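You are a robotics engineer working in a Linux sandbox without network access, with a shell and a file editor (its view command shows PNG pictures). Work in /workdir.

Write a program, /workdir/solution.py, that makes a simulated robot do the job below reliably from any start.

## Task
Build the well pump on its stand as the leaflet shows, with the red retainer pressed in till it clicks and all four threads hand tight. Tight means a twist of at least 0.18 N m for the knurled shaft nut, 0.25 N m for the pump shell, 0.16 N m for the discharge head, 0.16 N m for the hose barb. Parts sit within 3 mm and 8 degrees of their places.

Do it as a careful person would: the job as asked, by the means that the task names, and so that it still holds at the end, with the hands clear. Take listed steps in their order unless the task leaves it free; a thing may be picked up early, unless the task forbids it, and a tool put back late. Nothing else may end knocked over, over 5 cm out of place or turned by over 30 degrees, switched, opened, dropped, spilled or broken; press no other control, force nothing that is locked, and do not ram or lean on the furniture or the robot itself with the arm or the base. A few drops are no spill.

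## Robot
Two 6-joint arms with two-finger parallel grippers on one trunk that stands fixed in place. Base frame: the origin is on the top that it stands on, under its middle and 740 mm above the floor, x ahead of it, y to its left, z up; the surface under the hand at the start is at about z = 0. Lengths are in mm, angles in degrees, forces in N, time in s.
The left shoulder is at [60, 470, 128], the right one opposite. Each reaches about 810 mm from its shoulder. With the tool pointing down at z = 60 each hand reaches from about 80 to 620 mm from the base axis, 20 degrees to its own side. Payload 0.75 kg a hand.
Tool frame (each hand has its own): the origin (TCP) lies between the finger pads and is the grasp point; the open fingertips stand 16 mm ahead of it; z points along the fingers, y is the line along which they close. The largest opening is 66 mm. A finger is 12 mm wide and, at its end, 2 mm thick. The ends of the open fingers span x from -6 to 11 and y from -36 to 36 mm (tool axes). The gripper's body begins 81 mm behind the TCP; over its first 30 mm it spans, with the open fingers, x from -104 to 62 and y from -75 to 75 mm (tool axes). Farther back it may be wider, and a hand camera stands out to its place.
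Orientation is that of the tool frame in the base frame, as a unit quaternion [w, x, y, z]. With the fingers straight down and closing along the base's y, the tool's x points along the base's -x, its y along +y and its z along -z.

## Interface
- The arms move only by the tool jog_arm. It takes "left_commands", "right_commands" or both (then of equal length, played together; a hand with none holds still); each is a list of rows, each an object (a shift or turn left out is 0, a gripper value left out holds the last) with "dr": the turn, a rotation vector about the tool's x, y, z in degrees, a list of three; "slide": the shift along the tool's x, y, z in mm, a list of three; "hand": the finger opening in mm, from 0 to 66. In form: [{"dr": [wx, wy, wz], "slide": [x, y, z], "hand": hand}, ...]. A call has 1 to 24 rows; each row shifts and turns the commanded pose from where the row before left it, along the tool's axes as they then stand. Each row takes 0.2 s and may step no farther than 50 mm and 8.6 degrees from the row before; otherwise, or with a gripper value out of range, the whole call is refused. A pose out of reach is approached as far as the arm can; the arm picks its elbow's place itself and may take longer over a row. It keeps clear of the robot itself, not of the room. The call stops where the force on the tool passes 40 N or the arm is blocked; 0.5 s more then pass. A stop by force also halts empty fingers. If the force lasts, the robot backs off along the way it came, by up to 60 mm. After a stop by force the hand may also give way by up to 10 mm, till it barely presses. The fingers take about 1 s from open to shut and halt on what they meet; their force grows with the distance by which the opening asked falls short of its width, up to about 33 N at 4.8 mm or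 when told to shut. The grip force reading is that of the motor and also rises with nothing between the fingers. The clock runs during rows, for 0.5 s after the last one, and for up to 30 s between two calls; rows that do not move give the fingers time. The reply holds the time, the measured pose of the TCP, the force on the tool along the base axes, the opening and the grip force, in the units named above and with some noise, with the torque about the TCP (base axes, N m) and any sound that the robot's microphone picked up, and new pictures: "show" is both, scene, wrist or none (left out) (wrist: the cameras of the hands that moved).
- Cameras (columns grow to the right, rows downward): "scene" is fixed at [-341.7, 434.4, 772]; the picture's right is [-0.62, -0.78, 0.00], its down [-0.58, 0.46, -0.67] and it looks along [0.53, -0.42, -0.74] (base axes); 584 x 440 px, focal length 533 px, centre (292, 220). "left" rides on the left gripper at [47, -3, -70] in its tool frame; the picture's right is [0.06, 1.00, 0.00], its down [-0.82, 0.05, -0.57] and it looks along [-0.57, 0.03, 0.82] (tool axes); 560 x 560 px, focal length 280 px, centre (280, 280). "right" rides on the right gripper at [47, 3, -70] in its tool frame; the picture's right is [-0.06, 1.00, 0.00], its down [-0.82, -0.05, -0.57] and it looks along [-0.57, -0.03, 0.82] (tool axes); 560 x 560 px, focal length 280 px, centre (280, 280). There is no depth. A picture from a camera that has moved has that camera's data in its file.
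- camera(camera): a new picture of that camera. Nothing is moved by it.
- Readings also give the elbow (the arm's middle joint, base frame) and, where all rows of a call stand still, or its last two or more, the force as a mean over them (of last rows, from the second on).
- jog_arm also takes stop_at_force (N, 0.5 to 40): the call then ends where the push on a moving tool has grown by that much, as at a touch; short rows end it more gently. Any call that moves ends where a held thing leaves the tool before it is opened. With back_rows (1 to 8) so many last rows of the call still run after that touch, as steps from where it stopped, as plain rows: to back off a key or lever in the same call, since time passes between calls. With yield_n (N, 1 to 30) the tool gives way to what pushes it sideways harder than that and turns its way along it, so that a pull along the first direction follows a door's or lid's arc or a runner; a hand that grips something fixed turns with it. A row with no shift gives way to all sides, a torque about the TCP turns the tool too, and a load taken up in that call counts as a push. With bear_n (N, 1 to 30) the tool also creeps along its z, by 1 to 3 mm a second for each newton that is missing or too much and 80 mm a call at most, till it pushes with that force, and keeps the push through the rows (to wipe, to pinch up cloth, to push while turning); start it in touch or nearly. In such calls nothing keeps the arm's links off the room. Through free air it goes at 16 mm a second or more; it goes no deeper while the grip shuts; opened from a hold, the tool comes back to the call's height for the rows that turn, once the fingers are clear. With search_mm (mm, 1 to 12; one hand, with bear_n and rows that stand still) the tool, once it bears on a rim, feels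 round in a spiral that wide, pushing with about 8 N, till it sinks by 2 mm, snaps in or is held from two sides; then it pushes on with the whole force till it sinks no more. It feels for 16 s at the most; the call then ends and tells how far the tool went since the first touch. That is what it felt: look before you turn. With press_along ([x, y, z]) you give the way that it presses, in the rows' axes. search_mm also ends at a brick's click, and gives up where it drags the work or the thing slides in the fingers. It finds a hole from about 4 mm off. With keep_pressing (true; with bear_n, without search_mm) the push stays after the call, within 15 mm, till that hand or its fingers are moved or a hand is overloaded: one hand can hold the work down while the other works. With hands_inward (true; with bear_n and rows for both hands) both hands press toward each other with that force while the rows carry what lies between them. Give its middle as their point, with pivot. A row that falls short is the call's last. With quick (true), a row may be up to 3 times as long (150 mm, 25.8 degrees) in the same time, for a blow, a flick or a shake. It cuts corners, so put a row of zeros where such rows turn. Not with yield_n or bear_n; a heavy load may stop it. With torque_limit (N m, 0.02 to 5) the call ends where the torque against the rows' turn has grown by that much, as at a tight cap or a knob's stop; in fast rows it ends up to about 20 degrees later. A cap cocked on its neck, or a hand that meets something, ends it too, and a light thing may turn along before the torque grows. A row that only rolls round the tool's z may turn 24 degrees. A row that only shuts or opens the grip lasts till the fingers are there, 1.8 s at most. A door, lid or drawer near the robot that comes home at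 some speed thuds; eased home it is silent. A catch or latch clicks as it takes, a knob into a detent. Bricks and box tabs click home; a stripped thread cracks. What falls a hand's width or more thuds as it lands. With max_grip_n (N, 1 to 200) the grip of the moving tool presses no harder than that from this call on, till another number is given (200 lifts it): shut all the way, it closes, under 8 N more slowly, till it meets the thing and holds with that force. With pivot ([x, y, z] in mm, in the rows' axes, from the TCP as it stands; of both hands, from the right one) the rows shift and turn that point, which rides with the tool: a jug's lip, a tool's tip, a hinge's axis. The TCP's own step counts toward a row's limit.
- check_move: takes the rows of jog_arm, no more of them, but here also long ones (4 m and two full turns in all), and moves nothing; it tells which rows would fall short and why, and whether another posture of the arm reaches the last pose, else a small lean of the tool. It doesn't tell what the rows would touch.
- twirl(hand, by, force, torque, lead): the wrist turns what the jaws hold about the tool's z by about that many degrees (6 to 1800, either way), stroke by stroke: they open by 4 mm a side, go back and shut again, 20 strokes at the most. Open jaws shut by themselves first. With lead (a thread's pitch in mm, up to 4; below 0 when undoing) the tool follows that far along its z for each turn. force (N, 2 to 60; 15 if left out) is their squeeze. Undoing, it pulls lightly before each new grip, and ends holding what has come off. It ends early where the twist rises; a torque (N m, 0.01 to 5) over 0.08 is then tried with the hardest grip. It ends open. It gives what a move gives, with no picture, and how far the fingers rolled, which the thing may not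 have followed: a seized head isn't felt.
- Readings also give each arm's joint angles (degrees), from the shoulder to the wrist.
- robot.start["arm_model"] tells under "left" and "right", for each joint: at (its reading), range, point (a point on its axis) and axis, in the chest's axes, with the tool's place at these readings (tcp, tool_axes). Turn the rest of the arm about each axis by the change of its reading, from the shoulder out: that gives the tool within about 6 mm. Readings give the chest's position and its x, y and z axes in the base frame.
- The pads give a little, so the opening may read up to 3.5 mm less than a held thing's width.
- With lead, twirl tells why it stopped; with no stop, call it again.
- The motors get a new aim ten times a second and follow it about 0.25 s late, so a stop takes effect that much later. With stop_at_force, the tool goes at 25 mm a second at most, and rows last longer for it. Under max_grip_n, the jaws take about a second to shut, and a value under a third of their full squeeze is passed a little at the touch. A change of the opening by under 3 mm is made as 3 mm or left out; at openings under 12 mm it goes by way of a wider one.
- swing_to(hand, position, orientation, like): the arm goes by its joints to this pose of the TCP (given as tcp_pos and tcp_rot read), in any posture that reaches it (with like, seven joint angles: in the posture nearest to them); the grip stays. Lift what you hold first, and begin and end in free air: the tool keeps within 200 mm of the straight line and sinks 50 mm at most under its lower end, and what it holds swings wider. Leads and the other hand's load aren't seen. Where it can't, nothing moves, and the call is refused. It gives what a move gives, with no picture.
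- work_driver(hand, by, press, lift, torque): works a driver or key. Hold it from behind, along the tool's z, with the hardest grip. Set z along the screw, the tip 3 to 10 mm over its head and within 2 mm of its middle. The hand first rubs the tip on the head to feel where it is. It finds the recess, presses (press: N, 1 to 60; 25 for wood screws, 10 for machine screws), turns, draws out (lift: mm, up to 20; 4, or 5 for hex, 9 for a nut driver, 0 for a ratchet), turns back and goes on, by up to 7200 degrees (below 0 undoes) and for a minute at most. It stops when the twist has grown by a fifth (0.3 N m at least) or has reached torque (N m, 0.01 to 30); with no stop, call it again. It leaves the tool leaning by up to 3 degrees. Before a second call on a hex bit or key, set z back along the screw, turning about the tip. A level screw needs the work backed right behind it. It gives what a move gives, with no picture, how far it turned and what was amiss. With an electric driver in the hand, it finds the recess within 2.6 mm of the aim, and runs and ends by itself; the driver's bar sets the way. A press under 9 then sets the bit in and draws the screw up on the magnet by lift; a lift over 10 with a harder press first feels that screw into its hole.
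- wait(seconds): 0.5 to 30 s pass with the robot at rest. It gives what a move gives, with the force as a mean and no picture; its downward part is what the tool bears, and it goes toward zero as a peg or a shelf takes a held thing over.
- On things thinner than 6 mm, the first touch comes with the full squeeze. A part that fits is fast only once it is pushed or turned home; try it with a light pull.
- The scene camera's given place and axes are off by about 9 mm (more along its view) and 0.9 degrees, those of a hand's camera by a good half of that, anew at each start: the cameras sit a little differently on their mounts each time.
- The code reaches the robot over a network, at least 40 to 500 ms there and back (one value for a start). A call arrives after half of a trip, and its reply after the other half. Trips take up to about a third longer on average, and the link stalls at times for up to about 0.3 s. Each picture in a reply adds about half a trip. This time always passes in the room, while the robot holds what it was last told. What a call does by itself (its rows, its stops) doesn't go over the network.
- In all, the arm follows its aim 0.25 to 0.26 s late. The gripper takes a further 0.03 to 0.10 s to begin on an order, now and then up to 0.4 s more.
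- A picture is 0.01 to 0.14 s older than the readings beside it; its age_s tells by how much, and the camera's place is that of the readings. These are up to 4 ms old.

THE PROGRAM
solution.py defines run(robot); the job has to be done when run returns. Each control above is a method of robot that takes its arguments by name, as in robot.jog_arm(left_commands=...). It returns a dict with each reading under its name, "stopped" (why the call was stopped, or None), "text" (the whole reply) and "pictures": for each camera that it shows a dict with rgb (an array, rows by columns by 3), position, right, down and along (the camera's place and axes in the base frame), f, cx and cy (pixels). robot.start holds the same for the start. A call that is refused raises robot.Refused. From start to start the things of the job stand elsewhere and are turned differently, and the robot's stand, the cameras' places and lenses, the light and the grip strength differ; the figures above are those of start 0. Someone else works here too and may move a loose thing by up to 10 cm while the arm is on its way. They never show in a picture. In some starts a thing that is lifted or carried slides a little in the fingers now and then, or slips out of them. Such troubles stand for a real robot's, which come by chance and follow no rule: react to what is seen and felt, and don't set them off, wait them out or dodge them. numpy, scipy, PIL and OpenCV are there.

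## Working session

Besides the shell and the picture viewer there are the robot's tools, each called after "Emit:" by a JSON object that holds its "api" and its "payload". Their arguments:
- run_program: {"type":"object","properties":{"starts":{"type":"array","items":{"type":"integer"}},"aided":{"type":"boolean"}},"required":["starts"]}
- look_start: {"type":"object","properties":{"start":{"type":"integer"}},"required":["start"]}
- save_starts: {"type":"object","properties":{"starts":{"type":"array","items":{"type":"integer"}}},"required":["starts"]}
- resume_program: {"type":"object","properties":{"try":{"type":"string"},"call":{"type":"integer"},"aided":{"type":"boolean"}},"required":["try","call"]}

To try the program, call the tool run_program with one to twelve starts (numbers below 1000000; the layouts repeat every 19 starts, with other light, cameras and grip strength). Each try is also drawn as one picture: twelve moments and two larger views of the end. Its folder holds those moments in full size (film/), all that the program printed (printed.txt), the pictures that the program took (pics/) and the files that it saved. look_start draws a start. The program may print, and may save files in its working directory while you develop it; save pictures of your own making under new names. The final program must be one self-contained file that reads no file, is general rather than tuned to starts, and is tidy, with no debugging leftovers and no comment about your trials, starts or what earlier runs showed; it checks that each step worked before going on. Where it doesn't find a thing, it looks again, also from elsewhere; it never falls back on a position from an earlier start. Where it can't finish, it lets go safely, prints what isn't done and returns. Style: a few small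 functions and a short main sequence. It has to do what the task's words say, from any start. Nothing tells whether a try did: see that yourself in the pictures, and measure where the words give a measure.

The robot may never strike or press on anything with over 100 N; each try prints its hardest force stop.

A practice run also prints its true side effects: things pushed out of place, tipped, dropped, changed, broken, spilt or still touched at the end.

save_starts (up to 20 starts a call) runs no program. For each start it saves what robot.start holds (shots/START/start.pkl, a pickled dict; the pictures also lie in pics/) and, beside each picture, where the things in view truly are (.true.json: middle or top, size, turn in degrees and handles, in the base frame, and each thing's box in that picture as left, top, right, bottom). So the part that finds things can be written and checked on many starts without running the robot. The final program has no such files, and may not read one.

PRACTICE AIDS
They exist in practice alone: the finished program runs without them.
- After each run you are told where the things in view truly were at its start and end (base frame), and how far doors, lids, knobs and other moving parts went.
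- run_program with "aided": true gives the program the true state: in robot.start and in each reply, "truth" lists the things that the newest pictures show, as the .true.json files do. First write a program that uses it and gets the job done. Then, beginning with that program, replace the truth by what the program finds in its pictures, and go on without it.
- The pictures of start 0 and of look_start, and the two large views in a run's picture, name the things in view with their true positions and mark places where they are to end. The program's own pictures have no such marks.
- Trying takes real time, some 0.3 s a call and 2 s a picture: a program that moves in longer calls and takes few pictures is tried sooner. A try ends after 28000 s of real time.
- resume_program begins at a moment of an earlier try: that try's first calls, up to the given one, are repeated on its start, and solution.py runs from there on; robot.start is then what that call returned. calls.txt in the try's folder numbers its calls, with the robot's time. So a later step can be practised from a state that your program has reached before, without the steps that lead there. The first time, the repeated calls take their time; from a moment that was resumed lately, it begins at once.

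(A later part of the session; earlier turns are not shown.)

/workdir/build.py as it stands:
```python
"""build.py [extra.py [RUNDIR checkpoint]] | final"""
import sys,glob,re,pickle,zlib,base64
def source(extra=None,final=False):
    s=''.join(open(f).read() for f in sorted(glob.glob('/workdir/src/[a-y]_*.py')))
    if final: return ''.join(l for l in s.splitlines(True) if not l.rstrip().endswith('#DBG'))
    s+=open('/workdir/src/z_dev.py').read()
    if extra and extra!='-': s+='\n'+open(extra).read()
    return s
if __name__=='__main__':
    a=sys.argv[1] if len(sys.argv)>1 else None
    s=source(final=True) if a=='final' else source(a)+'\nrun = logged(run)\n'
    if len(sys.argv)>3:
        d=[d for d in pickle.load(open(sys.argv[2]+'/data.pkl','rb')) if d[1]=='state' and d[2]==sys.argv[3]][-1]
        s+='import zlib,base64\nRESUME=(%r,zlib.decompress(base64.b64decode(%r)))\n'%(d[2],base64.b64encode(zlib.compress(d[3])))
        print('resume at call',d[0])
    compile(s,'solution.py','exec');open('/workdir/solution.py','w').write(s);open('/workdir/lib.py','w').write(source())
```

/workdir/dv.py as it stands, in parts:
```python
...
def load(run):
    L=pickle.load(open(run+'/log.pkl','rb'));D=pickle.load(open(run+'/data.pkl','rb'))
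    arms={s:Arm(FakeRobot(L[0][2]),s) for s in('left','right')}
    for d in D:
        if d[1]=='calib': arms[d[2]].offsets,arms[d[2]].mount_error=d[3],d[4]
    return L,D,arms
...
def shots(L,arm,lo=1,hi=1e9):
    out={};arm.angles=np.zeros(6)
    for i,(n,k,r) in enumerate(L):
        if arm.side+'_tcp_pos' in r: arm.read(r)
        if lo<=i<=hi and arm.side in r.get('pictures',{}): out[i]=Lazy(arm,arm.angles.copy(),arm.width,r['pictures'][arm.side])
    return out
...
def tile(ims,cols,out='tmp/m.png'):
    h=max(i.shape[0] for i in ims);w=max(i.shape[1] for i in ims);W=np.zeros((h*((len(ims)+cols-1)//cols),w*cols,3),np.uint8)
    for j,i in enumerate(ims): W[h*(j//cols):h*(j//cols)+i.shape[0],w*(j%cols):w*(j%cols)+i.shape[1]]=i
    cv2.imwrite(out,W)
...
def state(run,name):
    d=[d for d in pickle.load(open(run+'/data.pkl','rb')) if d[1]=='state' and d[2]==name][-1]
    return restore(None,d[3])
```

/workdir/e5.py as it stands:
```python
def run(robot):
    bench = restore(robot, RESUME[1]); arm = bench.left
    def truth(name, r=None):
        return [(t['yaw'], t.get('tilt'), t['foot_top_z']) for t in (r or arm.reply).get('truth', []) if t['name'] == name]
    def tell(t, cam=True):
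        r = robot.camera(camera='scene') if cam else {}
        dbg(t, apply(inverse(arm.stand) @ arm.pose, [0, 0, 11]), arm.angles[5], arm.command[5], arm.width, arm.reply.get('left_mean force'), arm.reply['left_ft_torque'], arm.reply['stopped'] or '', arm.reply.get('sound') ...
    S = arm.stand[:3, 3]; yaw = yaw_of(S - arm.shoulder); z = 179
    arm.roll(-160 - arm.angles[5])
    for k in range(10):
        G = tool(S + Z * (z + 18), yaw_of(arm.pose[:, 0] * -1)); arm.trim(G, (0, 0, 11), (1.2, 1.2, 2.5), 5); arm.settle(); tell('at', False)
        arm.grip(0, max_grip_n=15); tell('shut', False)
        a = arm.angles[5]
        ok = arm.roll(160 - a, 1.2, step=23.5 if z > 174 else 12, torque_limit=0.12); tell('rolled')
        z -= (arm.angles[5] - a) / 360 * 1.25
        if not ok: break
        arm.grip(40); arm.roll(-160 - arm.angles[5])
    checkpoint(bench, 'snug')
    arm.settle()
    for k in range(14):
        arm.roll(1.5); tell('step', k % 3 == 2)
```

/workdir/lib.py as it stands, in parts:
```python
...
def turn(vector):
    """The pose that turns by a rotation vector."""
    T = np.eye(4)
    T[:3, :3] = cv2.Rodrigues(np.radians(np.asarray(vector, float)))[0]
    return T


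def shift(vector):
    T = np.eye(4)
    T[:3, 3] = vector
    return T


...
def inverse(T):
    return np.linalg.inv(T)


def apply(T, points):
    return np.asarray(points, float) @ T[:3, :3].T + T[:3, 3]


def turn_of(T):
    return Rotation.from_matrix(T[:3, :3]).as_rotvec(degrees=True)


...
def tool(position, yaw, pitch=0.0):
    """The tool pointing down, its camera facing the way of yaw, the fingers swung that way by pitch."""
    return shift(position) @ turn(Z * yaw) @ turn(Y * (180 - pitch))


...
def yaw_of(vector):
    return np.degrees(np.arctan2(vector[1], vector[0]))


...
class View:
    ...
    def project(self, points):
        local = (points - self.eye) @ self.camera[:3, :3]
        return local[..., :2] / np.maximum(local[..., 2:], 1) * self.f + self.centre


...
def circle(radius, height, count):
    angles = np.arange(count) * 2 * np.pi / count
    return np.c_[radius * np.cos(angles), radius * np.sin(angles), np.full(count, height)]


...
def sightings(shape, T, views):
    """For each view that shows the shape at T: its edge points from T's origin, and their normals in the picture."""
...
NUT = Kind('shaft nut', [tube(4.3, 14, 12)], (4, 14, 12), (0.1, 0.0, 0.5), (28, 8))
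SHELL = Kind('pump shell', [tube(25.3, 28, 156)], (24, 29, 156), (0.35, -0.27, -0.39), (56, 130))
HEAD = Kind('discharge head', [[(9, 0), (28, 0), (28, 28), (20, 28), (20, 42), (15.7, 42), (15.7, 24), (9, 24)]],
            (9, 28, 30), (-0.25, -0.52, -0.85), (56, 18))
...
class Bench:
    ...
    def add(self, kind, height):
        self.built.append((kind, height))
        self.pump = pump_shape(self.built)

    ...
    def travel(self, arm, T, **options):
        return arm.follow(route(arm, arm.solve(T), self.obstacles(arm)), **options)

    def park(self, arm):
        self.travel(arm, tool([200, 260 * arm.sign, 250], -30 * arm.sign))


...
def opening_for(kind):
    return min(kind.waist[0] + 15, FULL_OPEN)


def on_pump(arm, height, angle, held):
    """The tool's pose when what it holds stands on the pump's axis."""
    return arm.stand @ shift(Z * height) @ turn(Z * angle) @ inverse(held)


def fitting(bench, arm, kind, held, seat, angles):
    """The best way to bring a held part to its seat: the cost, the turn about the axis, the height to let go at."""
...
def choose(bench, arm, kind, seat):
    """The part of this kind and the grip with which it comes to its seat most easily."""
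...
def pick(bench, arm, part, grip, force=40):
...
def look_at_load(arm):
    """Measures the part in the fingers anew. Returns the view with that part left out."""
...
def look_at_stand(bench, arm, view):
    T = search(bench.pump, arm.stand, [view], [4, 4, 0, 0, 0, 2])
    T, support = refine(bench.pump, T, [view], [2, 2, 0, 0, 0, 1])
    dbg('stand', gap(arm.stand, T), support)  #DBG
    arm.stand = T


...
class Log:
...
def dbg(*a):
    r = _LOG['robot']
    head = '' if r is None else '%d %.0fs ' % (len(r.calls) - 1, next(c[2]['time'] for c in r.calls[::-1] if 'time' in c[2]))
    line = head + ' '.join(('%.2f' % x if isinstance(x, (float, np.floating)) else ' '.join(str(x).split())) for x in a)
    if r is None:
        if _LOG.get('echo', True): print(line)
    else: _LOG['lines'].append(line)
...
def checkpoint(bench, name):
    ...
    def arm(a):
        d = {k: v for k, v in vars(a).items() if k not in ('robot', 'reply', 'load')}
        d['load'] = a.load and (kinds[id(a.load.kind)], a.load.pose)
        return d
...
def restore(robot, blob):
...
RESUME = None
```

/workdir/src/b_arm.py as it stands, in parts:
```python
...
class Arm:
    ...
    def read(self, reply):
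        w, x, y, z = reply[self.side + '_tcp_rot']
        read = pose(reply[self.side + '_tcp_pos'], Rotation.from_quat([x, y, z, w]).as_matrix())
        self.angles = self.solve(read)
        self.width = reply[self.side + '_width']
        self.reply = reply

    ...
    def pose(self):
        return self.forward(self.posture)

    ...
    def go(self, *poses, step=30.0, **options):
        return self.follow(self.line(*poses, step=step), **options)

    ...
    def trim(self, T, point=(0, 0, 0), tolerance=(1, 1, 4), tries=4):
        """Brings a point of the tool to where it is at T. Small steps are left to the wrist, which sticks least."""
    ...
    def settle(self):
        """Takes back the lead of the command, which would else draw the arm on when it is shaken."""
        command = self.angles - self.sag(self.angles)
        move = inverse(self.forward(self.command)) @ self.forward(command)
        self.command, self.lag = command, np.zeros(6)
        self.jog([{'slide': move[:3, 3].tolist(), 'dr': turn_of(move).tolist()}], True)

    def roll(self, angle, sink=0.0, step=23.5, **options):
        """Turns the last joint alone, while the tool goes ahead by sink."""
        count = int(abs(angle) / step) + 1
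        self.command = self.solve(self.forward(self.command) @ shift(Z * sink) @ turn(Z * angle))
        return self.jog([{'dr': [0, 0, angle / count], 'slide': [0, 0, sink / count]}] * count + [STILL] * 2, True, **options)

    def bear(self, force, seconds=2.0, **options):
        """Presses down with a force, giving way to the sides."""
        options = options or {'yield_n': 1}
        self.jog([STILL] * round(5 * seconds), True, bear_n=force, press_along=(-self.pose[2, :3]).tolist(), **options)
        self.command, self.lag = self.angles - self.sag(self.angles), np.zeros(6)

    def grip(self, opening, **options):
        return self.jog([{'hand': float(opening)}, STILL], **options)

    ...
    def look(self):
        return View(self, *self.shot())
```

Emit:
{"api": "resume_program", "payload": {"try": "021_start0", "call": 266, "aided": true}}

```text
start 0: the program ran to its end; ended at 674 s after 83 calls; force stops 0; side effects: wp nut is still touched; picture: runs/023_start0/film.png
truly, at the start (base frame, mm): pump stand middle [195.0, -36.0, 93.0], turned -82.0 degrees; impeller middle [95.0, 284.0, 18.0], turned 66.0 degrees; diffuser middle [243.0, 352.0, 17.0], turned 162.0 degrees; impeller middle [97.0, 215.0, 18.0], turned -90.0 degrees; diffuser middle [247.0, 215.0, 19.0], turned -90.0 degrees; impeller middle [114.0, 119.0, 18.0], turned 12.0 degrees; diffuser middle [247.0, 133.0, 19.0], turned -90.0 degrees; impeller middle [29.0, 321.0, 18.0], turned -173.0 degrees; diffuser middle [173.0, 297.0, 19.0], turned -90.0 degrees; impeller middle [23.0, 215.0, 18.0], turned -90.0 degrees; diffuser middle [173.0, 215.0, 19.0], turned -90.0 degrees; inlet screen middle [61.0, -181.0, 21.0], turned -61.0 degrees; bearing sleeve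 middle [173.0, 160.0, 14.0], turned 19.0 degrees; valve poppet middle [129.0, -181.0, 29.0], turned -89.0 degrees; knurled shaft nut middle [-12.0, 127.0, 14.0], turned 169.0 degrees; pump shell middle [220.0, -269.0, 86.0], turned -89.0 degrees
truly, at the end (base frame, mm): pump stand middle [195.0, -35.0, 93.0], turned -82.0 degrees; diffuser middle [195.0, -36.0, 148.0], turned 0.0 degrees; diffuser middle [194.0, -35.0, 88.0], turned -14.0 degrees; diffuser middle [194.0, -36.0, 68.0], turned 158.0 degrees; impeller middle [195.0, -35.0, 150.0], turned -23.0 degrees; diffuser middle [194.0, -36.0, 128.0], turned 126.0 degrees; diffuser middle [194.0, -36.0, 108.0], turned 138.0 degrees; inlet screen middle [195.0, -35.0, 31.0], turned -14.0 degrees; bearing sleeve middle [195.0, -35.0, 166.0], turned -85.0 degrees; valve poppet middle [129.0, -181.0, 29.0], turned -89.0 degrees; knurled shaft nut middle [195.0, -35.0, 178.0], turned 122.0 degrees; pump shell middle [220.0, -269.0, 86.0], turned -89.0 degrees; discharge head middle [130.0, -271.0, 29.0], turned -89.0 degrees; valve retainer middle [12.0, -324.0, 12.0], turned -44.0 degrees; hose barb middle [219.0, -179.0, 37.0], turned -89.0 degrees; casing board middle [129.0, -226.0, 7.0], turned -89.0 degrees
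```

```bash
cd /workdir && cut -c1-210 runs/023_start0/dbg.txt
```

```text
1 552s trim [-0.85 -0.82 -1.47] [0.01 0.48 0. ]
2 553s trim [ 0.52 1.07 -1.53] [0.48 0.14 0.08]
3 554s trim [-0.1 -1.76 -2.36] [-0.24 0.25 -0.01]
4 554s trim [ 0.16 1.97 -0.11] [ 0.47 -0.03 0. ]
5 556s trim [-0.57 0.45 1.67] [-0.09 0.08 -0.08]
6 556s at [ 0.25 0.3 186.24] -160.32 -160.31 43.20 None [0.05, 0.06, 0.04]  None [(129.0, 0, [179.0, 191.0])] [(-82.0, 0, [0.0, 186.0])]
7 558s shut [ 0.1 0.86 186.24] -160.33 -160.31 27.30 [0.6, -2.18, 1.81] [0.07, 0.06, -0.06]  None [(129.0, 0, [179.0, 191.0])] [(-82.0, 0, [0.0, 186.0])]
9 562s rolled [ -0.72 0.74 185.55] 159.65 160.02 27.30 [-0.15, -1.32, 0.71] [-0.02, 0.07, 0.06]  None [(170.0, 0, [178.0, 190.0])] [(-82.0, 0, [0.0, 186.0])]
11 568s trim [-1.38 0.9 -2.35] [ 0.07 0.23 -0. ]
12 568s trim [-0.25 0.93 2.16] [-0.18 0. -0.23]
13 569s trim [ 0.16 -0.45 2.15] [-0.6 -0.06 0.18]
14 570s at [ 0.73 -0.68 182.73] -158.81 -159.14 40.30 None [-0.04, 0.03, 0.04]  None [(170.0, 0, [178.0, 190.0])] [(-82.0, 0, [0.0, 186.0])]
15 572s shut [ -0.26 -0.6 182.85] -158.90 -159.14 27.30 [-0.5, 1.91, -0.2] [-0.08, -0.01, 0.02]  None [(170.0, 0, [178.0, 190.0])] [(-82.0, 0, [0.0, 186.0])]
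17 576s rolled [ 0.22 -0.42 182.05] 159.20 159.76 27.30 [-0.55, 2.25, 0.05] [-0.02, -0.01, 0.04]  None [(-148.0, 0, [177.0, 189.0])] [(-82.0, 0, [0.0, 186.0])]
19 581s trim [-0.32 0.22 4.76] [-0.69 -0.13 -0. ]
20 582s trim [ 0.59 -0.32 4.35] [-0.93 -0.2 -0.33]
21 583s trim [ 0.31 -0.31 4.16] [-0.86 -0.29 0.24]
22 584s trim [-1.76 0.05 4.15] [-0.52 0.02 -0.25]
23 585s trim [-0.12 0.35 0.77] [-0.04 -0.17 -0. ]
24 586s at [ 0.98 0.29 183.11] -158.63 -158.76 40.30 None [0.0, 0.01, 0.01]  None [(-148.0, 0, [177.0, 189.0])] [(-82.0, 0, [0.0, 186.0])]
25 587s shut [ -0.17 -0.85 186.62] -158.67 -158.76 27.30 [0.51, -1.19, 0.74] [-0.01, -0.05, -0.01]  None [(-148.0, 0, [177.0, 189.0])] [(-82.0, 0, [0.0, 186.0])]
27 591s rolled [ -0.12 -0.8 185.52] 159.43 159.92 27.30 [0.38, -1.87, 1.81] [0.06, 0.09, 0.07]  None [(-106.0, 0, [176.0, 188.0])] [(-82.0, 0, [0.0, 186.0])]
29 596s trim [-1.3 -0.55 -5.26] [ 0.39 0.21 -0. ]
30 597s trim [ 0.22 -1.02 -3.35] [0.06 0.07 0. ]
31 598s trim [ 0.52 -0.42 -1.75] [0.06 0.07 0.01]
32 599s at [ 1.01 -2.04 186.43] -159.55 -159.57 40.30 None [-0.04, 0.02, 0.0]  None [(-106.0, 0, [176.0, 188.0])] [(-82.0, 0, [0.0, 186.0])]
33 601s shut [ -0.49 -1.2 185.03] -159.62 -159.57 27.00 [0.71, -0.19, -0.23] [0.02, -0.05, 0.0]  None [(-106.0, 0, [176.0, 188.0])] [(-82.0, 0, [0.0, 186.0])]
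35 604s rolled [ -0.4 -0.21 184.44] 159.58 160.06 25.80 [1.54, -5.44, 0.75] [-0.02, 0.0, 0.06]  None [(-73.0, 0, [175.0, 187.0])] [(-82.0, 0, [0.0, 186.0])]
37 610s trim [-0.94 -2.21 -5.18] [ 0.15 0.31 -0. ]
38 611s trim [-0.73 0.02 -5.56] [0.8 0.28 0.01]
39 612s trim [ 0.12 -1.03 -6.45] [ 0.55 0.04 -0.08]
40 613s trim [-0.11 -2.25 -3.07] [-0.02 0.16 -0.07]
41 614s trim [ 0.11 0.85 -6.54] [ 0.96 0.11 -0. ]
43 615s at [ 0.09 -2.05 183.03] -159.26 -159.32 40.00 None [-0.02, -0.02, 0.02]  None [(-73.0, 0, [175.0, 187.0])] [(-82.0, 0, [0.0, 186.0])]
44 617s shut [ -0.5 -2.44 184.04] -159.29 -159.32 25.50 [0.89, -3.46, -0.22] [0.13, 0.12, -0.01]  None [(-74.0, 0, [175.0, 187.0])] [(-82.0, 0, [0.0, 186.0])]
46 622s rolled [ 0.67 -1.94 183.63] 159.34 159.97 25.50 [1.26, -5.05, 3.53] [0.1, 0.06, 0.07]  None [(-33.0, 0, [174.0, 186.0])] [(-82.0, 0, [0.0, 186.0])]
48 627s trim [ 0.69 -3.13 -4.97] [ 0.06 0.07 -0. ]
49 628s trim [-0.13 0.98 -6.96] [ 1.13 0.26 -0.32]
50 629s trim [ 1.2 -1.4 2.05] [-0.77 -0.37 0.08]
51 630s trim [-0.58 1.75 3.34] [0.06 0.08 0.02]
52 631s trim [0.7 1.23 2.37] [-0.04 -0.33 0.09]
54 633s at [ 0.3 -1.23 179.44] -159.64 -159.49 40.30 None [0.04, 0.0, -0.06]  None [(-33.0, 0, [174.0, 186.0])] [(-82.0, 0, [0.0, 186.0])]
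55 635s shut [ -0.02 -0.58 177.94] -159.61 -159.49 25.50 [-0.13, 0.49, -0.14] [-0.16, 0.01, 0.0]  None [(-32.0, 0, [174.0, 186.0])] [(-82.0, 0, [0.0, 186.0])]
58 642s rolled [ -0.06 -0.65 177.04] 159.40 160.13 25.20 [-0.95, 3.9, -1.37] [-0.21, 0.03, 0.08]  None [(10.0, 0, [173.0, 185.0])] [(-82.0, 0, [0.0, 186.0])]
60 647s trim [-0.92 -0.7 0.01] [-0.26 0.25 0. ]
61 648s at [ -0.35 1.27 174.55] -158.96 -158.87 40.30 None [0.03, 0.0, 0.01]  None [(10.0, 0, [173.0, 185.0])] [(-82.0, 0, [0.0, 186.0])]
62 650s shut [ 0.38 1.07 177.04] -158.93 -158.87 25.50 [0.3, -2.74, 0.06] [0.01, -0.01, 0.01]  None [(11.0, 0, [173.0, 185.0])] [(-82.0, 0, [0.0, 186.0])]
63 656s CUT left ['stopped in row 22 (left hand): the torque grew by the amount asked; the commanded pose is now the measured one']
64 656s rolled [ -1.63 -0.74 176.56] 84.76 84.76 25.50 None [-0.01, -0.03, -0.12] stopped in row 22 (left hand): the torque grew by the amount asked; the commanded pose is now the measured one None [(132.0, 0, 
64 656s ===== snug
66 658s step [ -1.68 -0.63 177.35] 85.12 86.26 25.50 [-1.16, 2.82, -11.57] [-0.11, -0.02, 0.14]  None [(132.0, 0, [172.0, 184.0])] [(-82.0, 0, [0.0, 186.0])]
67 660s step [ -1.67 -0.51 177.35] 86.76 87.76 25.50 [0.96, -4.8, -0.68] [0.14, 0.05, 0.14]  None [(130.0, 0, [172.0, 184.0])] [(-82.0, 0, [0.0, 186.0])]
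69 661s step [ -1.66 -0.62 177.54] 88.41 89.26 25.50 [-0.88, 2.7, -11.77] [-0.07, 0.01, 0.12]  None [(129.0, 0, [172.0, 184.0])] [(-82.0, 0, [0.0, 186.0])]
70 662s step [ -1.79 -0.58 179.36] 89.77 90.76 25.50 [-1.15, 2.32, -10.39] [-0.01, 0.07, 0.16]  None [(129.0, 0, [172.0, 184.0])] [(-82.0, 0, [0.0, 186.0])]
71 663s step [ -1.79 -0.58 179.36] 91.15 92.26 25.50 [-0.79, 0.2, -8.87] [-0.05, 0.01, 0.14]  None [(128.0, 0, [172.0, 184.0])] [(-82.0, 0, [0.0, 186.0])]
73 664s step [ -1.78 -0.46 179.36] 92.77 93.76 25.50 [1.74, -5.78, 0.38] [0.16, 0.0, 0.22]  None [(126.0, 0, [172.0, 184.0])] [(-82.0, 0, [0.0, 186.0])]
74 665s step [ -1.88 -0.43 179.46] 94.28 95.26 25.50 [-0.92, 0.59, -7.82] [-0.02, 0.03, 0.16]  None [(125.0, 0, [172.0, 184.0])] [(-82.0, 0, [0.0, 186.0])]
75 667s step [ -1.88 -0.43 179.46] 95.55 96.76 25.50 [-0.64, 0.95, -8.08] [-0.03, 0.02, 0.13]  None [(124.0, 0, [172.0, 184.0])] [(-82.0, 0, [0.0, 186.0])]
77 668s step [ -1.88 -0.33 179.47] 97.02 98.26 25.50 [1.32, -4.4, 0.65] [0.17, 0.0, 0.18]  None [(123.0, 0, [172.0, 184.0])] [(-82.0, 0, [0.0, 186.0])]
78 669s step [ -2. -0.32 179.58] 98.27 99.76 25.50 [-0.2, -1.35, -5.22] [0.03, 0.03, 0.19]  None [(122.0, 0, [172.0, 184.0])] [(-82.0, 0, [0.0, 186.0])]
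79 670s step [ -2.3 -0.24 179.57] 99.93 101.26 25.80 [0.46, -2.18, -2.94] [0.17, -0.04, 0.21]  None [(122.0, 0, [172.0, 184.0])] [(-82.0, 0, [0.0, 186.0])]
81 671s step [ -2.39 -0.2 181.17] 101.77 102.76 25.80 [-1.03, 3.93, -10.31] [-0.05, -0.06, 0.19]  None [(122.0, 0, [172.0, 184.0])] [(-82.0, 0, [0.0, 186.0])]
82 672s step [ -2.58 -0.2 181.58] 103.28 104.26 26.10 [-0.73, 3.44, -9.89] [-0.1, -0.03, 0.16]  None [(122.0, 0, [172.0, 184.0])] [(-82.0, 0, [0.0, 186.0])]
83 674s step [ -2.78 -0.05 181.68] 104.54 105.76 26.10 [0.72, -2.89, -3.93] [0.06, 0.05, 0.16]  None [(122.0, 0, [172.0, 184.0])] [(-82.0, 0, [0.0, 186.0])]
```

```bash
cd /workdir
cat > e6.py <<'E'
NAMES = {'shaft nut': 'knurled shaft nut', 'retainer': 'valve retainer'}
def truth(robot, name):
    r = robot.camera(camera='scene'); name = NAMES.get(name, name)
    return [(t['yaw'], t.get('tilt'), t['foot_top_z']) for t in r.get('truth', []) if t['name'] in (name, 'pump stand')]
def tighten(bench, arm, kind, steps, by=3):
    arm.settle()
    for k in range(steps):
        arm.roll(by); dbg('step', arm.angles[5], arm.command[5] - arm.angles[5], arm.reply[arm.side + '_ft_torque'][2], arm.width, arm.reply.get('sound'), truth(arm.robot, kind.name) if k % 2 else '')
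        if arm.reply[arm.side + '_ft_torque'][2] > 0.48: break
def place(bench, arm, kind, entry, rest):
    kind.slide = 0; kind.symmetry = 10
    pick(bench, arm, *choose(bench, arm, kind, rest))
    cost, angle, height = fitting(bench, arm, kind, arm.load.pose, rest, range(0, 360, 10))
    at = lambda z: on_pump(arm, z, angle, arm.load.pose)
    def tell(t):
        P = inverse(arm.stand) @ arm.pose @ arm.load.pose
        dbg(t, P[:3, 3], turn_of(turn(-Z * angle) @ P), arm.reply.get(arm.side + '_mean force'), arm.reply['stopped'] or '', arm.reply.get('sound'), truth(arm.robot, kind.name)); return P[2, 3]
    bench.travel(arm, at(bench.top + 14), rest=2, look=True)
    look_at_stand(bench, arm, look_at_load(arm)); P = arm.load.pose[:3, 3]
    arm.go(at(entry + 7), step=10, look=True); look_at_stand(bench, arm, look_at_load(arm)); arm.trim(at(entry + 7), P, (0.9, 0.9, 4), 5); z = tell('over')
    checkpoint(bench, 'over')
    for k in range(6):
        arm.bear(6, 2.4); z, z0 = tell('6'), z
        if z0 - z < 1: break
    arm.bear(1, 1.6); tell('1'); arm.look()
    checkpoint(bench, 'down')
    arm.grip(opening_for(kind)); arm.load = None
    arm.go(arm.pose @ shift(-40 * Z), step=10, rest=2, look=True); dbg(truth(arm.robot, kind.name))
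    return z
def screw(bench, arm, kind, pads, lead, strokes):
    S = arm.stand[:3, 3]; yaw = yaw_of(S - arm.shoulder)
    G = tool(S + Z * (pads + 11), yaw); arm.go(shift(Z * 25) @ G, look=True); arm.go(G, step=6); arm.trim(G, (0, 0, 11), (1.3, 1.3, 4)); arm.settle()
    for k in range(strokes):
        arm.roll(-160 - arm.angles[5]); arm.grip(0, max_grip_n=40)
        ok = arm.roll(320, lead * 320 / 360, step=12, torque_limit=0.12)
        dbg('rolled', apply(inverse(arm.stand) @ arm.pose, [0, 0, 11]), arm.angles[5], arm.width, arm.reply[arm.side + '_ft_torque'], arm.reply.get('sound'), truth(arm.robot, kind.name))
        if not ok: return True
        arm.grip(opening_for(kind))
E
cat e6.py > e5.py; cat >> e5.py <<'E'
def run(robot):
    bench = restore(robot, RESUME[1]); arm = bench.left
    arm.grip(0, max_grip_n=200); tighten(bench, arm, NUT, 14)
    arm.grip(43); arm.go(arm.pose @ shift(-15 * Z)); arm.roll(-arm.angles[5]); bench.add(NUT, 172); bench.park(arm)
    checkpoint(bench, 'shell'); arm = bench.right
    z = place(bench, arm, SHELL, 160, 54); checkpoint(bench, 'shellon')
    screw(bench, arm, SHELL, z + 145, 2, 3)
    checkpoint(bench, 'end')
E
python build.py e5.py runs/023_start0 snug
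```

```text
resume at call 64
```

Emit:
{"api": "resume_program", "payload": {"try": "023_start0", "call": 330, "aided": true}}

```text
start 0: the program ran to its end; ended at 760 s after 73 calls; force stops 0; side effects: none; picture: runs/024_start0/film.png
truly, at the start (base frame, mm): pump stand middle [195.0, -36.0, 93.0], turned -82.0 degrees; impeller middle [95.0, 284.0, 18.0], turned 66.0 degrees; diffuser middle [243.0, 352.0, 17.0], turned 162.0 degrees; impeller middle [97.0, 215.0, 18.0], turned -90.0 degrees; diffuser middle [247.0, 215.0, 19.0], turned -90.0 degrees; impeller middle [114.0, 119.0, 18.0], turned 12.0 degrees; diffuser middle [247.0, 133.0, 19.0], turned -90.0 degrees; impeller middle [29.0, 321.0, 18.0], turned -173.0 degrees; diffuser middle [173.0, 297.0, 19.0], turned -90.0 degrees; impeller middle [23.0, 215.0, 18.0], turned -90.0 degrees; diffuser middle [173.0, 215.0, 19.0], turned -90.0 degrees; inlet screen middle [61.0, -181.0, 21.0], turned -61.0 degrees; bearing sleeve middle [173.0, 160.0, 14.0], turned 19.0 degrees; valve poppet middle [129.0, -181.0, 29.0], turned -89.0 degrees; knurled shaft nut middle [-12.0, 127.0, 14.0], turned 169.0 degrees; pump shell middle [220.0, -269.0, 86.0], turned -89.0 degrees
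truly, at the end (base frame, mm): pump stand middle [194.0, -35.0, 93.0], turned -83.0 degrees; diffuser middle [194.0, -35.0, 148.0], turned 10.0 degrees; diffuser middle [194.0, -35.0, 88.0], turned -16.0 degrees; diffuser middle [194.0, -35.0, 68.0], turned 161.0 degrees; impeller middle [194.0, -35.0, 150.0], turned -24.0 degrees; diffuser middle [194.0, -35.0, 128.0], turned 129.0 degrees; diffuser middle [194.0, -34.0, 108.0], turned 135.0 degrees; inlet screen middle [194.0, -34.0, 31.0], turned -15.0 degrees; bearing sleeve middle [194.0, -34.0, 166.0], turned -86.0 degrees; valve poppet middle [129.0, -181.0, 29.0], turned -89.0 degrees; knurled shaft nut middle [194.0, -35.0, 178.0], turned 105.0 degrees; pump shell middle [194.0, -35.0, 128.0], turned -82.0 degrees; discharge head middle [130.0, -271.0, 29.0], turned -89.0 degrees; valve retainer middle [12.0, -324.0, 12.0], turned -44.0 degrees; hose barb middle [219.0, -179.0, 37.0], turned -89.0 degrees; stage board middle [135.0, 215.0, 4.0], turned -90.0 degrees
```

```bash
cd /workdir && cut -c1-210 runs/024_start0/dbg.txt
```

```text
3 659s step 86.40 1.13 0.18 24.90 None 
5 660s step 89.55 0.98 0.22 24.90 None [(-82.0, 0, [0.0, 186.0]), (127.0, 0, [172.0, 184.0])]
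6 662s step 92.52 1.01 0.24 24.90 None 
8 663s step 95.49 1.04 0.28 24.90 None [(-82.0, 0, [0.0, 186.0]), (122.0, 0, [172.0, 184.0])]
9 664s step 98.25 1.28 0.23 24.90 None 
11 665s step 101.23 1.30 0.29 24.90 None [(-82.0, 0, [0.0, 186.0]), (116.0, 0, [172.0, 184.0])]
12 667s step 104.12 1.42 0.30 25.20 None 
14 668s step 106.86 1.68 0.31 25.20 None [(-82.0, 0, [0.0, 186.0]), (112.0, 0, [172.0, 184.0])]
15 669s step 110.33 1.20 0.40 25.20 None 
17 670s step 113.05 1.49 0.33 25.20 None [(-83.0, 0, [0.0, 186.0]), (107.0, 0, [172.0, 184.0])]
18 672s step 115.94 1.60 0.36 25.20 None 
20 673s step 119.11 1.42 0.38 25.50 None [(-83.0, 0, [0.0, 186.0]), (106.0, 0, [172.0, 184.0])]
21 674s step 122.17 1.37 0.36 25.80 None 
23 675s step 125.02 1.51 0.32 25.80 None [(-83.0, 0, [0.0, 186.0]), (105.0, 0, [172.0, 184.0])]
26 680s route 0
27 682s ===== shell
27 682s choose pump shell [ 216.92 -272.31 6.95] 2.33 50 20
27 682s route 0
28 684s look pump shell [-0.34 -0.11 0.4 -0.11 -0.06 -0. ] 0.60
29 686s look pump shell [-0.03 0.13 0.14 0.04 -0. -0. ] 0.57
29 686s trim [1.6 0.28 4.14] [ 0.37 -0.52 -0.14]
30 687s trim [-0.61 0.51 -1.82] [ 0.11 0.27 -0.16]
31 688s trim [-0.08 -0.27 0.49] [-0.25 -0.2 0.25]
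32 690s gripped 54.80 [-0.32 0.39 0.98 -0.19 -0.2 0.68]
33 691s route 3
34 694s load [-1.35 0.38 1.48 -0.05 -0.57 0.01] 0.57 54.80
34 694s stand [-1.03 2.08 0. 0. -0. -1.52] 0.55
35 696s load [ 0.09 0.21 0.27 -0.15 0.21 0.05] 0.59 54.80
35 696s stand [-1.12 -1.94 0. 0. 0. -1.77] 0.43
35 696s trim [-0.49 -2.42 3.42] [ 0.18 -0.33 -1.82]
36 698s trim [1.07 0.73 0.69] [ 0.13 -0.24 -0.12]
37 698s trim [-0.96 1.14 0.49] [0.17 0.01 0.34]
38 699s trim [0.28 1. 0.39] [ 0.2 0.08 -0.07]
39 700s trim [1.66 0.71 0.49] [ 0.17 -0.08 -0.09]
41 701s over [ 0.15 -0.86 166.59] [ 0.19 -0.15 0.16] None  None [(-83.0, 0, [0.0, 186.0]), (-75.0, 1, [167.0, 324.0])]
41 701s ===== over
43 704s 6 [ -1.85 -3.68 155.5 ] [ 1.25 -1.15 0.19] [0.78, 3.77, 1.45]  None [(-83.0, 0, [0.0, 186.0]), (-74.0, 1, [156.0, 313.0])]
45 707s 6 [ -1.85 -3.87 155.4 ] [ 1.39 -1.22 0.19] [0.12, 2.86, 4.72]  None [(-83.0, 0, [0.0, 186.0]), (-74.0, 1, [155.0, 313.0])]
47 710s 1 [ -0.29 0.09 154.08] [ 0.67 -0.85 0.1 ] [-0.03, -0.19, -2.35]  None [(-83.0, 0, [0.0, 186.0]), (-74.0, 3, [153.0, 313.0])]
48 710s ===== down
51 713s [(-83.0, 0, [0.0, 186.0]), (-82.0, 0, [50.0, 206.0])]
51 713s ===== shellon
53 716s trim [-1.97 -2.27 2.24] [ 0.71 -0.07 0.06]
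54 717s trim [0.95 0.42 2.27] [ 1.29 -0.63 0.06]
60 729s rolled [ 1.53 0.88 294.44] 159.26 0.00 [0.03, -0.03, 0.0] None [(-83.0, 0, [0.0, 186.0]), (-82.0, 0, [50.0, 206.0])]
66 743s rolled [ 1.8 1.7 291.65] 159.81 0.00 [0.06, 0.03, 0.07] None [(-83.0, 0, [0.0, 186.0]), (-82.0, 0, [50.0, 206.0])]
72 758s rolled [ 1.01 0.05 289.3 ] 159.54 0.00 [0.03, -0.03, 0.0] None [(-83.0, 0, [0.0, 186.0]), (-82.0, 0, [50.0, 206.0])]
73 760s ===== end
```

```bash
cd /workdir
cat >> dv.py <<'E'
def rshots(run,arm,lo=1,hi=1e9): return shots(pickle.load(open(run+'/log.pkl','rb')),arm,lo,hi)
E
cat > t5.py <<'E'
from dv import *
b=state('runs/024_start0','over'); arm=b.right; b0=state('runs/024_start0','shell')
V=rshots('runs/024_start0',arm); print(V.keys())
ims=[]
for i in (34,35,50):
    v=V[i](); im=cv2.resize(v.rgb[...,::-1],None,fx=1,fy=1).copy()
    for sh,T,c in ((b.pump,b0.right.stand,(0,255,0)),(SHELL.shape,v.tool@arm.load.pose,(0,0,255))):
        for _,p,n in sightings(sh,T,[v]):
            for q in v.project(p+T[:3,3]): cv2.circle(im,tuple((q*16).round().astype(int)),8,c,-1,cv2.LINE_AA,4)
    ims.append(im[::-1,::-1])
tile(ims,3)
E
OMP_NUM_THREADS=1 python t5.py
```

```text
dict_keys([28, 29, 34, 35, 48, 50, 52])
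```

View /workdir/tmp/m.png

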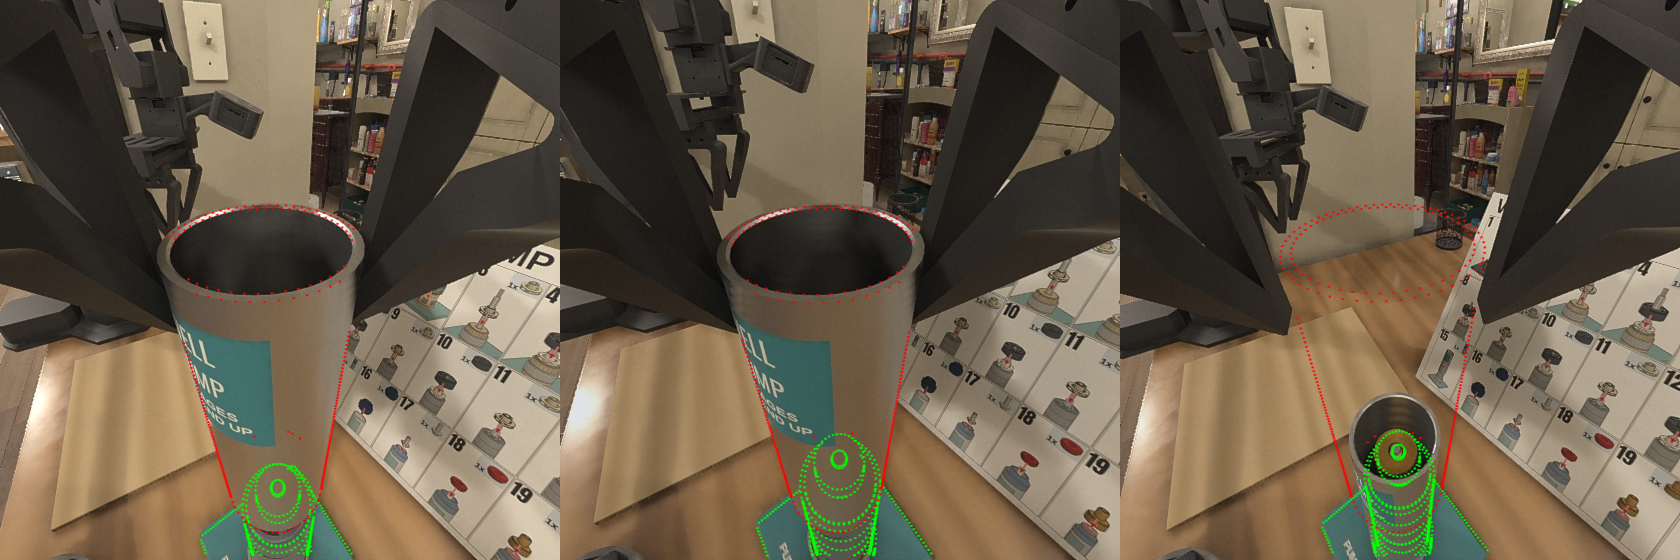

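```bash
cd /workdir && cat e6.py > e5.py; cat >> e5.py <<'E'
def run(robot):
    bench = restore(robot, RESUME[1]); arm = bench.right
    bench.add(SHELL, 50); S = arm.stand[:3, 3]
    arm.go(tool(S + Z * 260, yaw_of(S - arm.shoulder)), look=True, rest=2); look_at_stand(bench, arm, arm.look())
    if screw(bench, arm, SHELL, 192, 2, 6):
        checkpoint(bench, 'snug')
        tighten(bench, arm, SHELL, 14)
    checkpoint(bench, 'end')
E
python build.py e5.py runs/024_start0 shellon
```

```text
resume at call 51
```

Emit:
{"api": "resume_program", "payload": {"try": "024_start0", "call": 381, "aided": true}}

```text
start 0: the program ran to its end; ended at 776 s after 31 calls; force stops 0; side effects: wp shell is still touched; picture: runs/025_start0/film.png
truly, at the start (base frame, mm): pump stand middle [195.0, -36.0, 93.0], turned -82.0 degrees; impeller middle [95.0, 284.0, 18.0], turned 66.0 degrees; diffuser middle [243.0, 352.0, 17.0], turned 162.0 degrees; impeller middle [97.0, 215.0, 18.0], turned -90.0 degrees; diffuser middle [247.0, 215.0, 19.0], turned -90.0 degrees; impeller middle [114.0, 119.0, 18.0], turned 12.0 degrees; diffuser middle [247.0, 133.0, 19.0], turned -90.0 degrees; impeller middle [29.0, 321.0, 18.0], turned -173.0 degrees; diffuser middle [173.0, 297.0, 19.0], turned -90.0 degrees; impeller middle [23.0, 215.0, 18.0], turned -90.0 degrees; diffuser middle [173.0, 215.0, 19.0], turned -90.0 degrees; inlet screen middle [61.0, -181.0, 21.0], turned -61.0 degrees; bearing sleeve middle [173.0, 160.0, 14.0], turned 19.0 degrees; valve poppet middle [129.0, -181.0, 29.0], turned -89.0 degrees; knurled shaft nut middle [-12.0, 127.0, 14.0], turned 169.0 degrees; pump shell middle [220.0, -269.0, 86.0], turned -89.0 degrees
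truly, at the end (base frame, mm): pump stand middle [196.0, -36.0, 93.0], turned -86.0 degrees; diffuser middle [196.0, -36.0, 148.0], turned 7.0 degrees; diffuser middle [196.0, -37.0, 88.0], turned -18.0 degrees; diffuser middle [196.0, -36.0, 68.0], turned 159.0 degrees; impeller middle [196.0, -36.0, 150.0], turned -26.0 degrees; diffuser middle [196.0, -37.0, 128.0], turned 126.0 degrees; diffuser middle [196.0, -36.0, 108.0], turned 133.0 degrees; inlet screen middle [196.0, -36.0, 31.0], turned -17.0 degrees; valve poppet middle [129.0, -181.0, 29.0], turned -89.0 degrees; knurled shaft nut middle [196.0, -36.0, 178.0], turned 103.0 degrees; pump shell middle [196.0, -36.0, 122.0], turned -95.0 degrees; discharge head middle [130.0, -271.0, 29.0], turned -89.0 degrees; valve retainer middle [12.0, -324.0, 12.0], turned -44.0 degrees; hose barb middle [219.0, -179.0, 37.0], turned -89.0 degrees; stage board middle [135.0, 215.0, 4.0], turned -90.0 degrees; well pump leaflet middle [453.0, -58.0, 133.0], turned -76.0 degrees
```

```bash
cd /workdir && cut -c1-210 runs/025_start0/dbg.txt
```

```text
1 715s stand [1.44 2.63 0. 0. 0. 1.69] 0.67
3 718s trim [ 1.27 -1.11 0. ] [-0.36 -0.16 -0.08]
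4 719s trim [-0.26 1.01 -0.04] [ 0.16 0.1 -0.08]
10 732s rolled [ -1.45 3.19 190.64] 159.18 53.90 [-0.02, -0.2, 0.04] None [(-85.0, 0, [0.0, 186.0]), (-43.0, 0, [48.0, 204.0])]
16 747s rolled [ -2.33 4.42 189.44] 159.96 55.70 [-0.02, 0.03, 0.08] None [(-86.0, 0, [0.0, 186.0]), (-3.0, 0, [46.0, 202.0])]
22 762s rolled [ -2.75 1.17 187.38] 159.65 54.20 [-0.1, 0.21, 0.1] None [(-86.0, 0, [0.0, 186.0]), (43.0, 0, [45.0, 201.0])]
26 773s CUT right ['stopped in row 12 (right hand): the torque grew by the amount asked; the commanded pose is now the measured one']
27 773s rolled [ -2.6 3.15 186.41] -29.53 54.50 [-0.04, 0.19, -0.21] None [(-86.0, 0, [0.0, 186.0]), (-91.0, 0, [44.0, 200.0])]
27 773s ===== snug
29 774s step -28.47 1.94 0.48 54.20 None 
31 776s step -25.89 2.36 0.68 54.20 None [(-86.0, 0, [0.0, 186.0]), (-95.0, 0, [44.0, 200.0])]
31 776s ===== end
```

```bash
cd /workdir
python - <<'E'
s=open('e6.py').read()
a=s.index("    for k in range(6):\n        arm.bear(6"); b=s.index("    arm.bear(1, 1.6)")
s=s[:a]+"""    arm.go(at(entry - 12), step=4, touching=True, rest=2); z = tell('low')
    for k in range(6):
        arm.bear(6, 2); z, z0 = tell('6'), z
        if z0 - z < 1: break
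"""+s[b:]
s=s.replace("arm.grip(0, max_grip_n=40)","arm.grip(0, max_grip_n=15)").replace("step=12, torque","torque").replace("> 0.48","> 0.33").replace("arm.settle()\n    for k in range(steps)","arm.settle(); arm.grip(0, max_grip_n=200)\n    for k in range(steps)")
s=s.replace("look=True); look_at_stand(bench, arm, look_at_load(arm)); arm.trim","look=True); look_at_load(arm); arm.trim")
open('e6.py','w').write(s)
E
cat e6.py > e5.py; cat >> e5.py <<'E'
def run(robot):
    bench = restore(robot, RESUME[1]); arm = bench.right
    arm.grip(66); arm.go(arm.pose @ shift(-30 * Z)); arm.roll(-arm.angles[5]); bench.built.pop(); bench.add(SHELL, 44)
    S = arm.stand[:3, 3]; arm.go(tool(S + Z * 260, yaw_of(S - arm.shoulder)), look=True, rest=2); look_at_stand(bench, arm, arm.look())
    checkpoint(bench, 'head')
    z = place(bench, arm, HEAD, 200, 190); checkpoint(bench, 'headon')
    if screw(bench, arm, HEAD, z + 20, 2, 6):
        checkpoint(bench, 'snug')
        tighten(bench, arm, HEAD, 14, 1.5)
    arm.grip(66); arm.go(arm.pose @ shift(-40 * Z)); arm.roll(-arm.angles[5], look=True)
    checkpoint(bench, 'end')
E
python build.py e5.py runs/025_start0 end
```

```text
resume at call 31
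```

Emit:
{"api": "resume_program", "payload": {"try": "025_start0", "call": 412, "aided": true}}

```text
start 0: the program ran to its end; ended at 866 s after 67 calls; force stops 0; side effects: none; picture: runs/026_start0/film.png
truly, at the start (base frame, mm): pump stand middle [195.0, -36.0, 93.0], turned -82.0 degrees; impeller middle [95.0, 284.0, 18.0], turned 66.0 degrees; diffuser middle [243.0, 352.0, 17.0], turned 162.0 degrees; impeller middle [97.0, 215.0, 18.0], turned -90.0 degrees; diffuser middle [247.0, 215.0, 19.0], turned -90.0 degrees; impeller middle [114.0, 119.0, 18.0], turned 12.0 degrees; diffuser middle [247.0, 133.0, 19.0], turned -90.0 degrees; impeller middle [29.0, 321.0, 18.0], turned -173.0 degrees; diffuser middle [173.0, 297.0, 19.0], turned -90.0 degrees; impeller middle [23.0, 215.0, 18.0], turned -90.0 degrees; diffuser middle [173.0, 215.0, 19.0], turned -90.0 degrees; inlet screen middle [61.0, -181.0, 21.0], turned -61.0 degrees; bearing sleeve middle [173.0, 160.0, 14.0], turned 19.0 degrees; valve poppet middle [129.0, -181.0, 29.0], turned -89.0 degrees; knurled shaft nut middle [-12.0, 127.0, 14.0], turned 169.0 degrees; pump shell middle [220.0, -269.0, 86.0], turned -89.0 degrees
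truly, at the end (base frame, mm): pump stand middle [196.0, -36.0, 93.0], turned -86.0 degrees; inlet screen middle [196.0, -36.0, 31.0], turned -17.0 degrees; valve poppet middle [129.0, -181.0, 29.0], turned -89.0 degrees; knurled shaft nut middle [196.0, -36.0, 178.0], turned 103.0 degrees; pump shell middle [196.0, -36.0, 122.0], turned -95.0 degrees; discharge head middle [195.0, -36.0, 217.0], turned -161.0 degrees; valve retainer middle [12.0, -324.0, 12.0], turned -44.0 degrees; hose barb middle [219.0, -179.0, 37.0], turned -89.0 degrees; stage board middle [135.0, 215.0, 4.0], turned -90.0 degrees; well pump leaflet middle [453.0, -58.0, 133.0], turned -76.0 degrees; casing board middle [129.0, -226.0, 7.0], turned -89.0 degrees
```

```bash
cd /workdir && cut -c1-210 runs/026_start0/dbg.txt
```

```text
4 781s stand [ 1.99 -1.77 0. 0. 0. -2.17] 0.64
4 781s ===== head
4 781s choose discharge head [ 127.12 -271.77 7.47] 3.98 70 0
4 781s route 2
5 785s look discharge head [ 0.16 0.09 -0.69 0.18 0.02 -0. ] 0.53
6 787s look discharge head [-0.16 -0.26 -0.29 -0.59 0.18 0. ] 0.48
6 787s trim [ 0.65 -1.04 0.61] [-0.02 0.73 -0.79]
7 789s gripped 53.90 [ 1.45 -0.96 0.9 -0.14 0.5 -0.79]
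8 790s route 11
9 794s load [ 0.03 0.01 -0.04 0.31 -0.1 0.01] 0.44 53.90
9 794s stand [ 0.2 -0.22 0. 0. 0. -0.02] 0.75
10 795s load [ 0.36 0.39 0.05 -0.28 -0.02 0.03] 0.45 53.90
10 795s trim [-2.7 0.53 -1.13] [-0.29 -0.25 0.39]
11 796s trim [ 1.97 2.12 -1.54] [-0.05 -1.43 0.13]
12 797s trim [-0.42 0.6 -1.35] [-0.33 -0.67 0.13]
13 797s over [ -0.37 0.64 208.35] [ 0.13 0.73 -0.13] None  None [(-86.0, 0, [0.0, 186.0]), (-107.0, 1, [209.0, 252.0])]
13 797s ===== over
15 800s low [ -2.94 -2.18 198.03] [ 1.75 0.23 -0.47] [0.33, 2.19, 6.65]  None [(-86.0, 0, [0.0, 186.0]), (-108.0, 4, [196.0, 243.0])]
17 802s 6 [ -3. -2.3 198.02] [ 1.83 0.15 -0.47] [0.31, 1.9, 6.92]  None [(-86.0, 0, [0.0, 186.0]), (-108.0, 4, [196.0, 243.0])]
19 804s 1 [ -2.74 -0.86 197.86] [ 1.5 0.15 -0.53] [0.19, 0.34, 1.65]  None [(-86.0, 0, [0.0, 186.0]), (-108.0, 4, [196.0, 243.0])]
20 804s ===== down
23 808s [(-86.0, 0, [0.0, 186.0]), (-110.0, 13, [188.0, 246.0])]
23 808s ===== headon
25 811s trim [ 0.18 -0.68 6.42] [ 0.85 -0.24 -0.08]
26 812s trim [-1.08 0.33 -1.19] [-0.41 0.09 0.01]
31 822s rolled [ -0.51 3.05 218.32] 159.61 53.90 [-0.03, 0.06, 0.0] None [(-86.0, 0, [0.0, 186.0]), (-71.0, 25, [183.0, 251.0])]
36 835s rolled [ -0.98 3.21 220.39] 159.81 55.40 [-0.04, -0.11, 0.11] None [(-86.0, 0, [0.0, 186.0]), (-32.0, 30, [184.0, 249.0])]
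40 844s CUT right ['stopped in row 6 (right hand): the torque grew by the amount asked; the commanded pose is now the measured one']
41 844s rolled [ 1.96 -2.24 220.71] -43.66 55.10 [-0.04, -0.01, -0.06] None [(-86.0, 0, [0.0, 186.0]), (-140.0, 32, [184.0, 253.0])]
41 844s ===== snug
44 847s step -42.75 0.59 0.04 54.80 None 
46 848s step -41.40 0.74 0.05 54.80 None [(-86.0, 0, [0.0, 186.0]), (-142.0, 32, [186.0, 255.0])]
47 849s step -39.86 0.70 0.04 54.80 None 
49 851s step -38.55 0.89 0.03 54.80 None [(-86.0, 0, [0.0, 186.0]), (-145.0, 32, [187.0, 256.0])]
50 852s step -36.63 0.47 0.05 54.80 None 
52 853s step -35.39 0.73 0.07 54.80 None [(-86.0, 0, [0.0, 186.0]), (-149.0, 32, [188.0, 256.0])]
53 854s step -34.01 0.85 0.02 54.80 None 
55 855s step -32.08 0.43 -0.01 54.80 None [(-86.0, 0, [0.0, 186.0]), (-152.0, 32, [188.0, 257.0])]
56 857s step -30.76 0.60 0.04 54.80 None 
58 858s step -29.35 0.69 0.07 54.80 None [(-86.0, 0, [0.0, 186.0]), (-155.0, 32, [189.0, 257.0])]
59 859s step -27.79 0.63 0.05 54.80 None 
61 860s step -26.43 0.77 0.04 54.80 None [(-86.0, 0, [0.0, 186.0]), (-158.0, 32, [189.0, 257.0])]
62 861s step -24.61 0.45 0.05 54.80 None 
64 863s step -23.23 0.57 0.04 54.80 None [(-86.0, 0, [0.0, 186.0]), (-161.0, 32, [190.0, 257.0])]
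67 866s ===== end
```

```bash
cd /workdir && cat jt2.py; cat > t5.py <<'E'
from dv import *
b=state('runs/026_start0','over'); arm=b.right
V=rshots('runs/026_start0',arm); print(V.keys())
ims=[]
for i in (6,10,20,22):
    v=V[i](); ims.append(cv2.resize(v.rgb[::-1,::-1,::-1][160:560,80:480],None,fx=1.5,fy=1.5,interpolation=cv2.INTER_CUBIC))
tile(ims,2)
E
OMP_NUM_THREADS=1 python t5.py
```

```text
from dv import *
def track(run,side):
    """true commanded joints and measured joints after each call"""
    L,D,A=load(run);a=A[side];a.angles=np.zeros(6);a.read(L[0][2]);C=a.forward(a.angles);c=a.angles.copy();out=[]
    for i,(n,k,r) in enumerate(L[1:],1):
        path=[]
        if n=='jog_arm' and side+'_commands' in k:
            for row in k[side+'_commands']:
                C=C@shift(row.get('slide',[0,0,0]))@turn(row.get('dr',[0,0,0]));c=a.solve(C);path.append(c)
        if side+'_tcp_pos' in r:
            a.read(r)
            if path and (r['stopped'] or 'out of reach' in r['text']): C=a.forward(a.angles);c=a.angles.copy();path=None
            out.append((i,r['time'],path,c.copy(),a.angles.copy(),r))
    return a,out
if __name__=='__main__':
    a,out=track(sys.argv[1],sys.argv[2]);lo,hi=map(int,sys.argv[3:5])
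    for p,o in zip(out,out[1:]):
        if lo<=o[0]<=hi: print(o[0],'%.1f'%(o[1]-p[1]),'dc',o[3]-p[3],'dq',o[4]-p[4],'e',o[3]-o[4]+a.sag(o[4]))
dict_keys([4, 5, 6, 9, 10, 20, 22, 24, 67])
```

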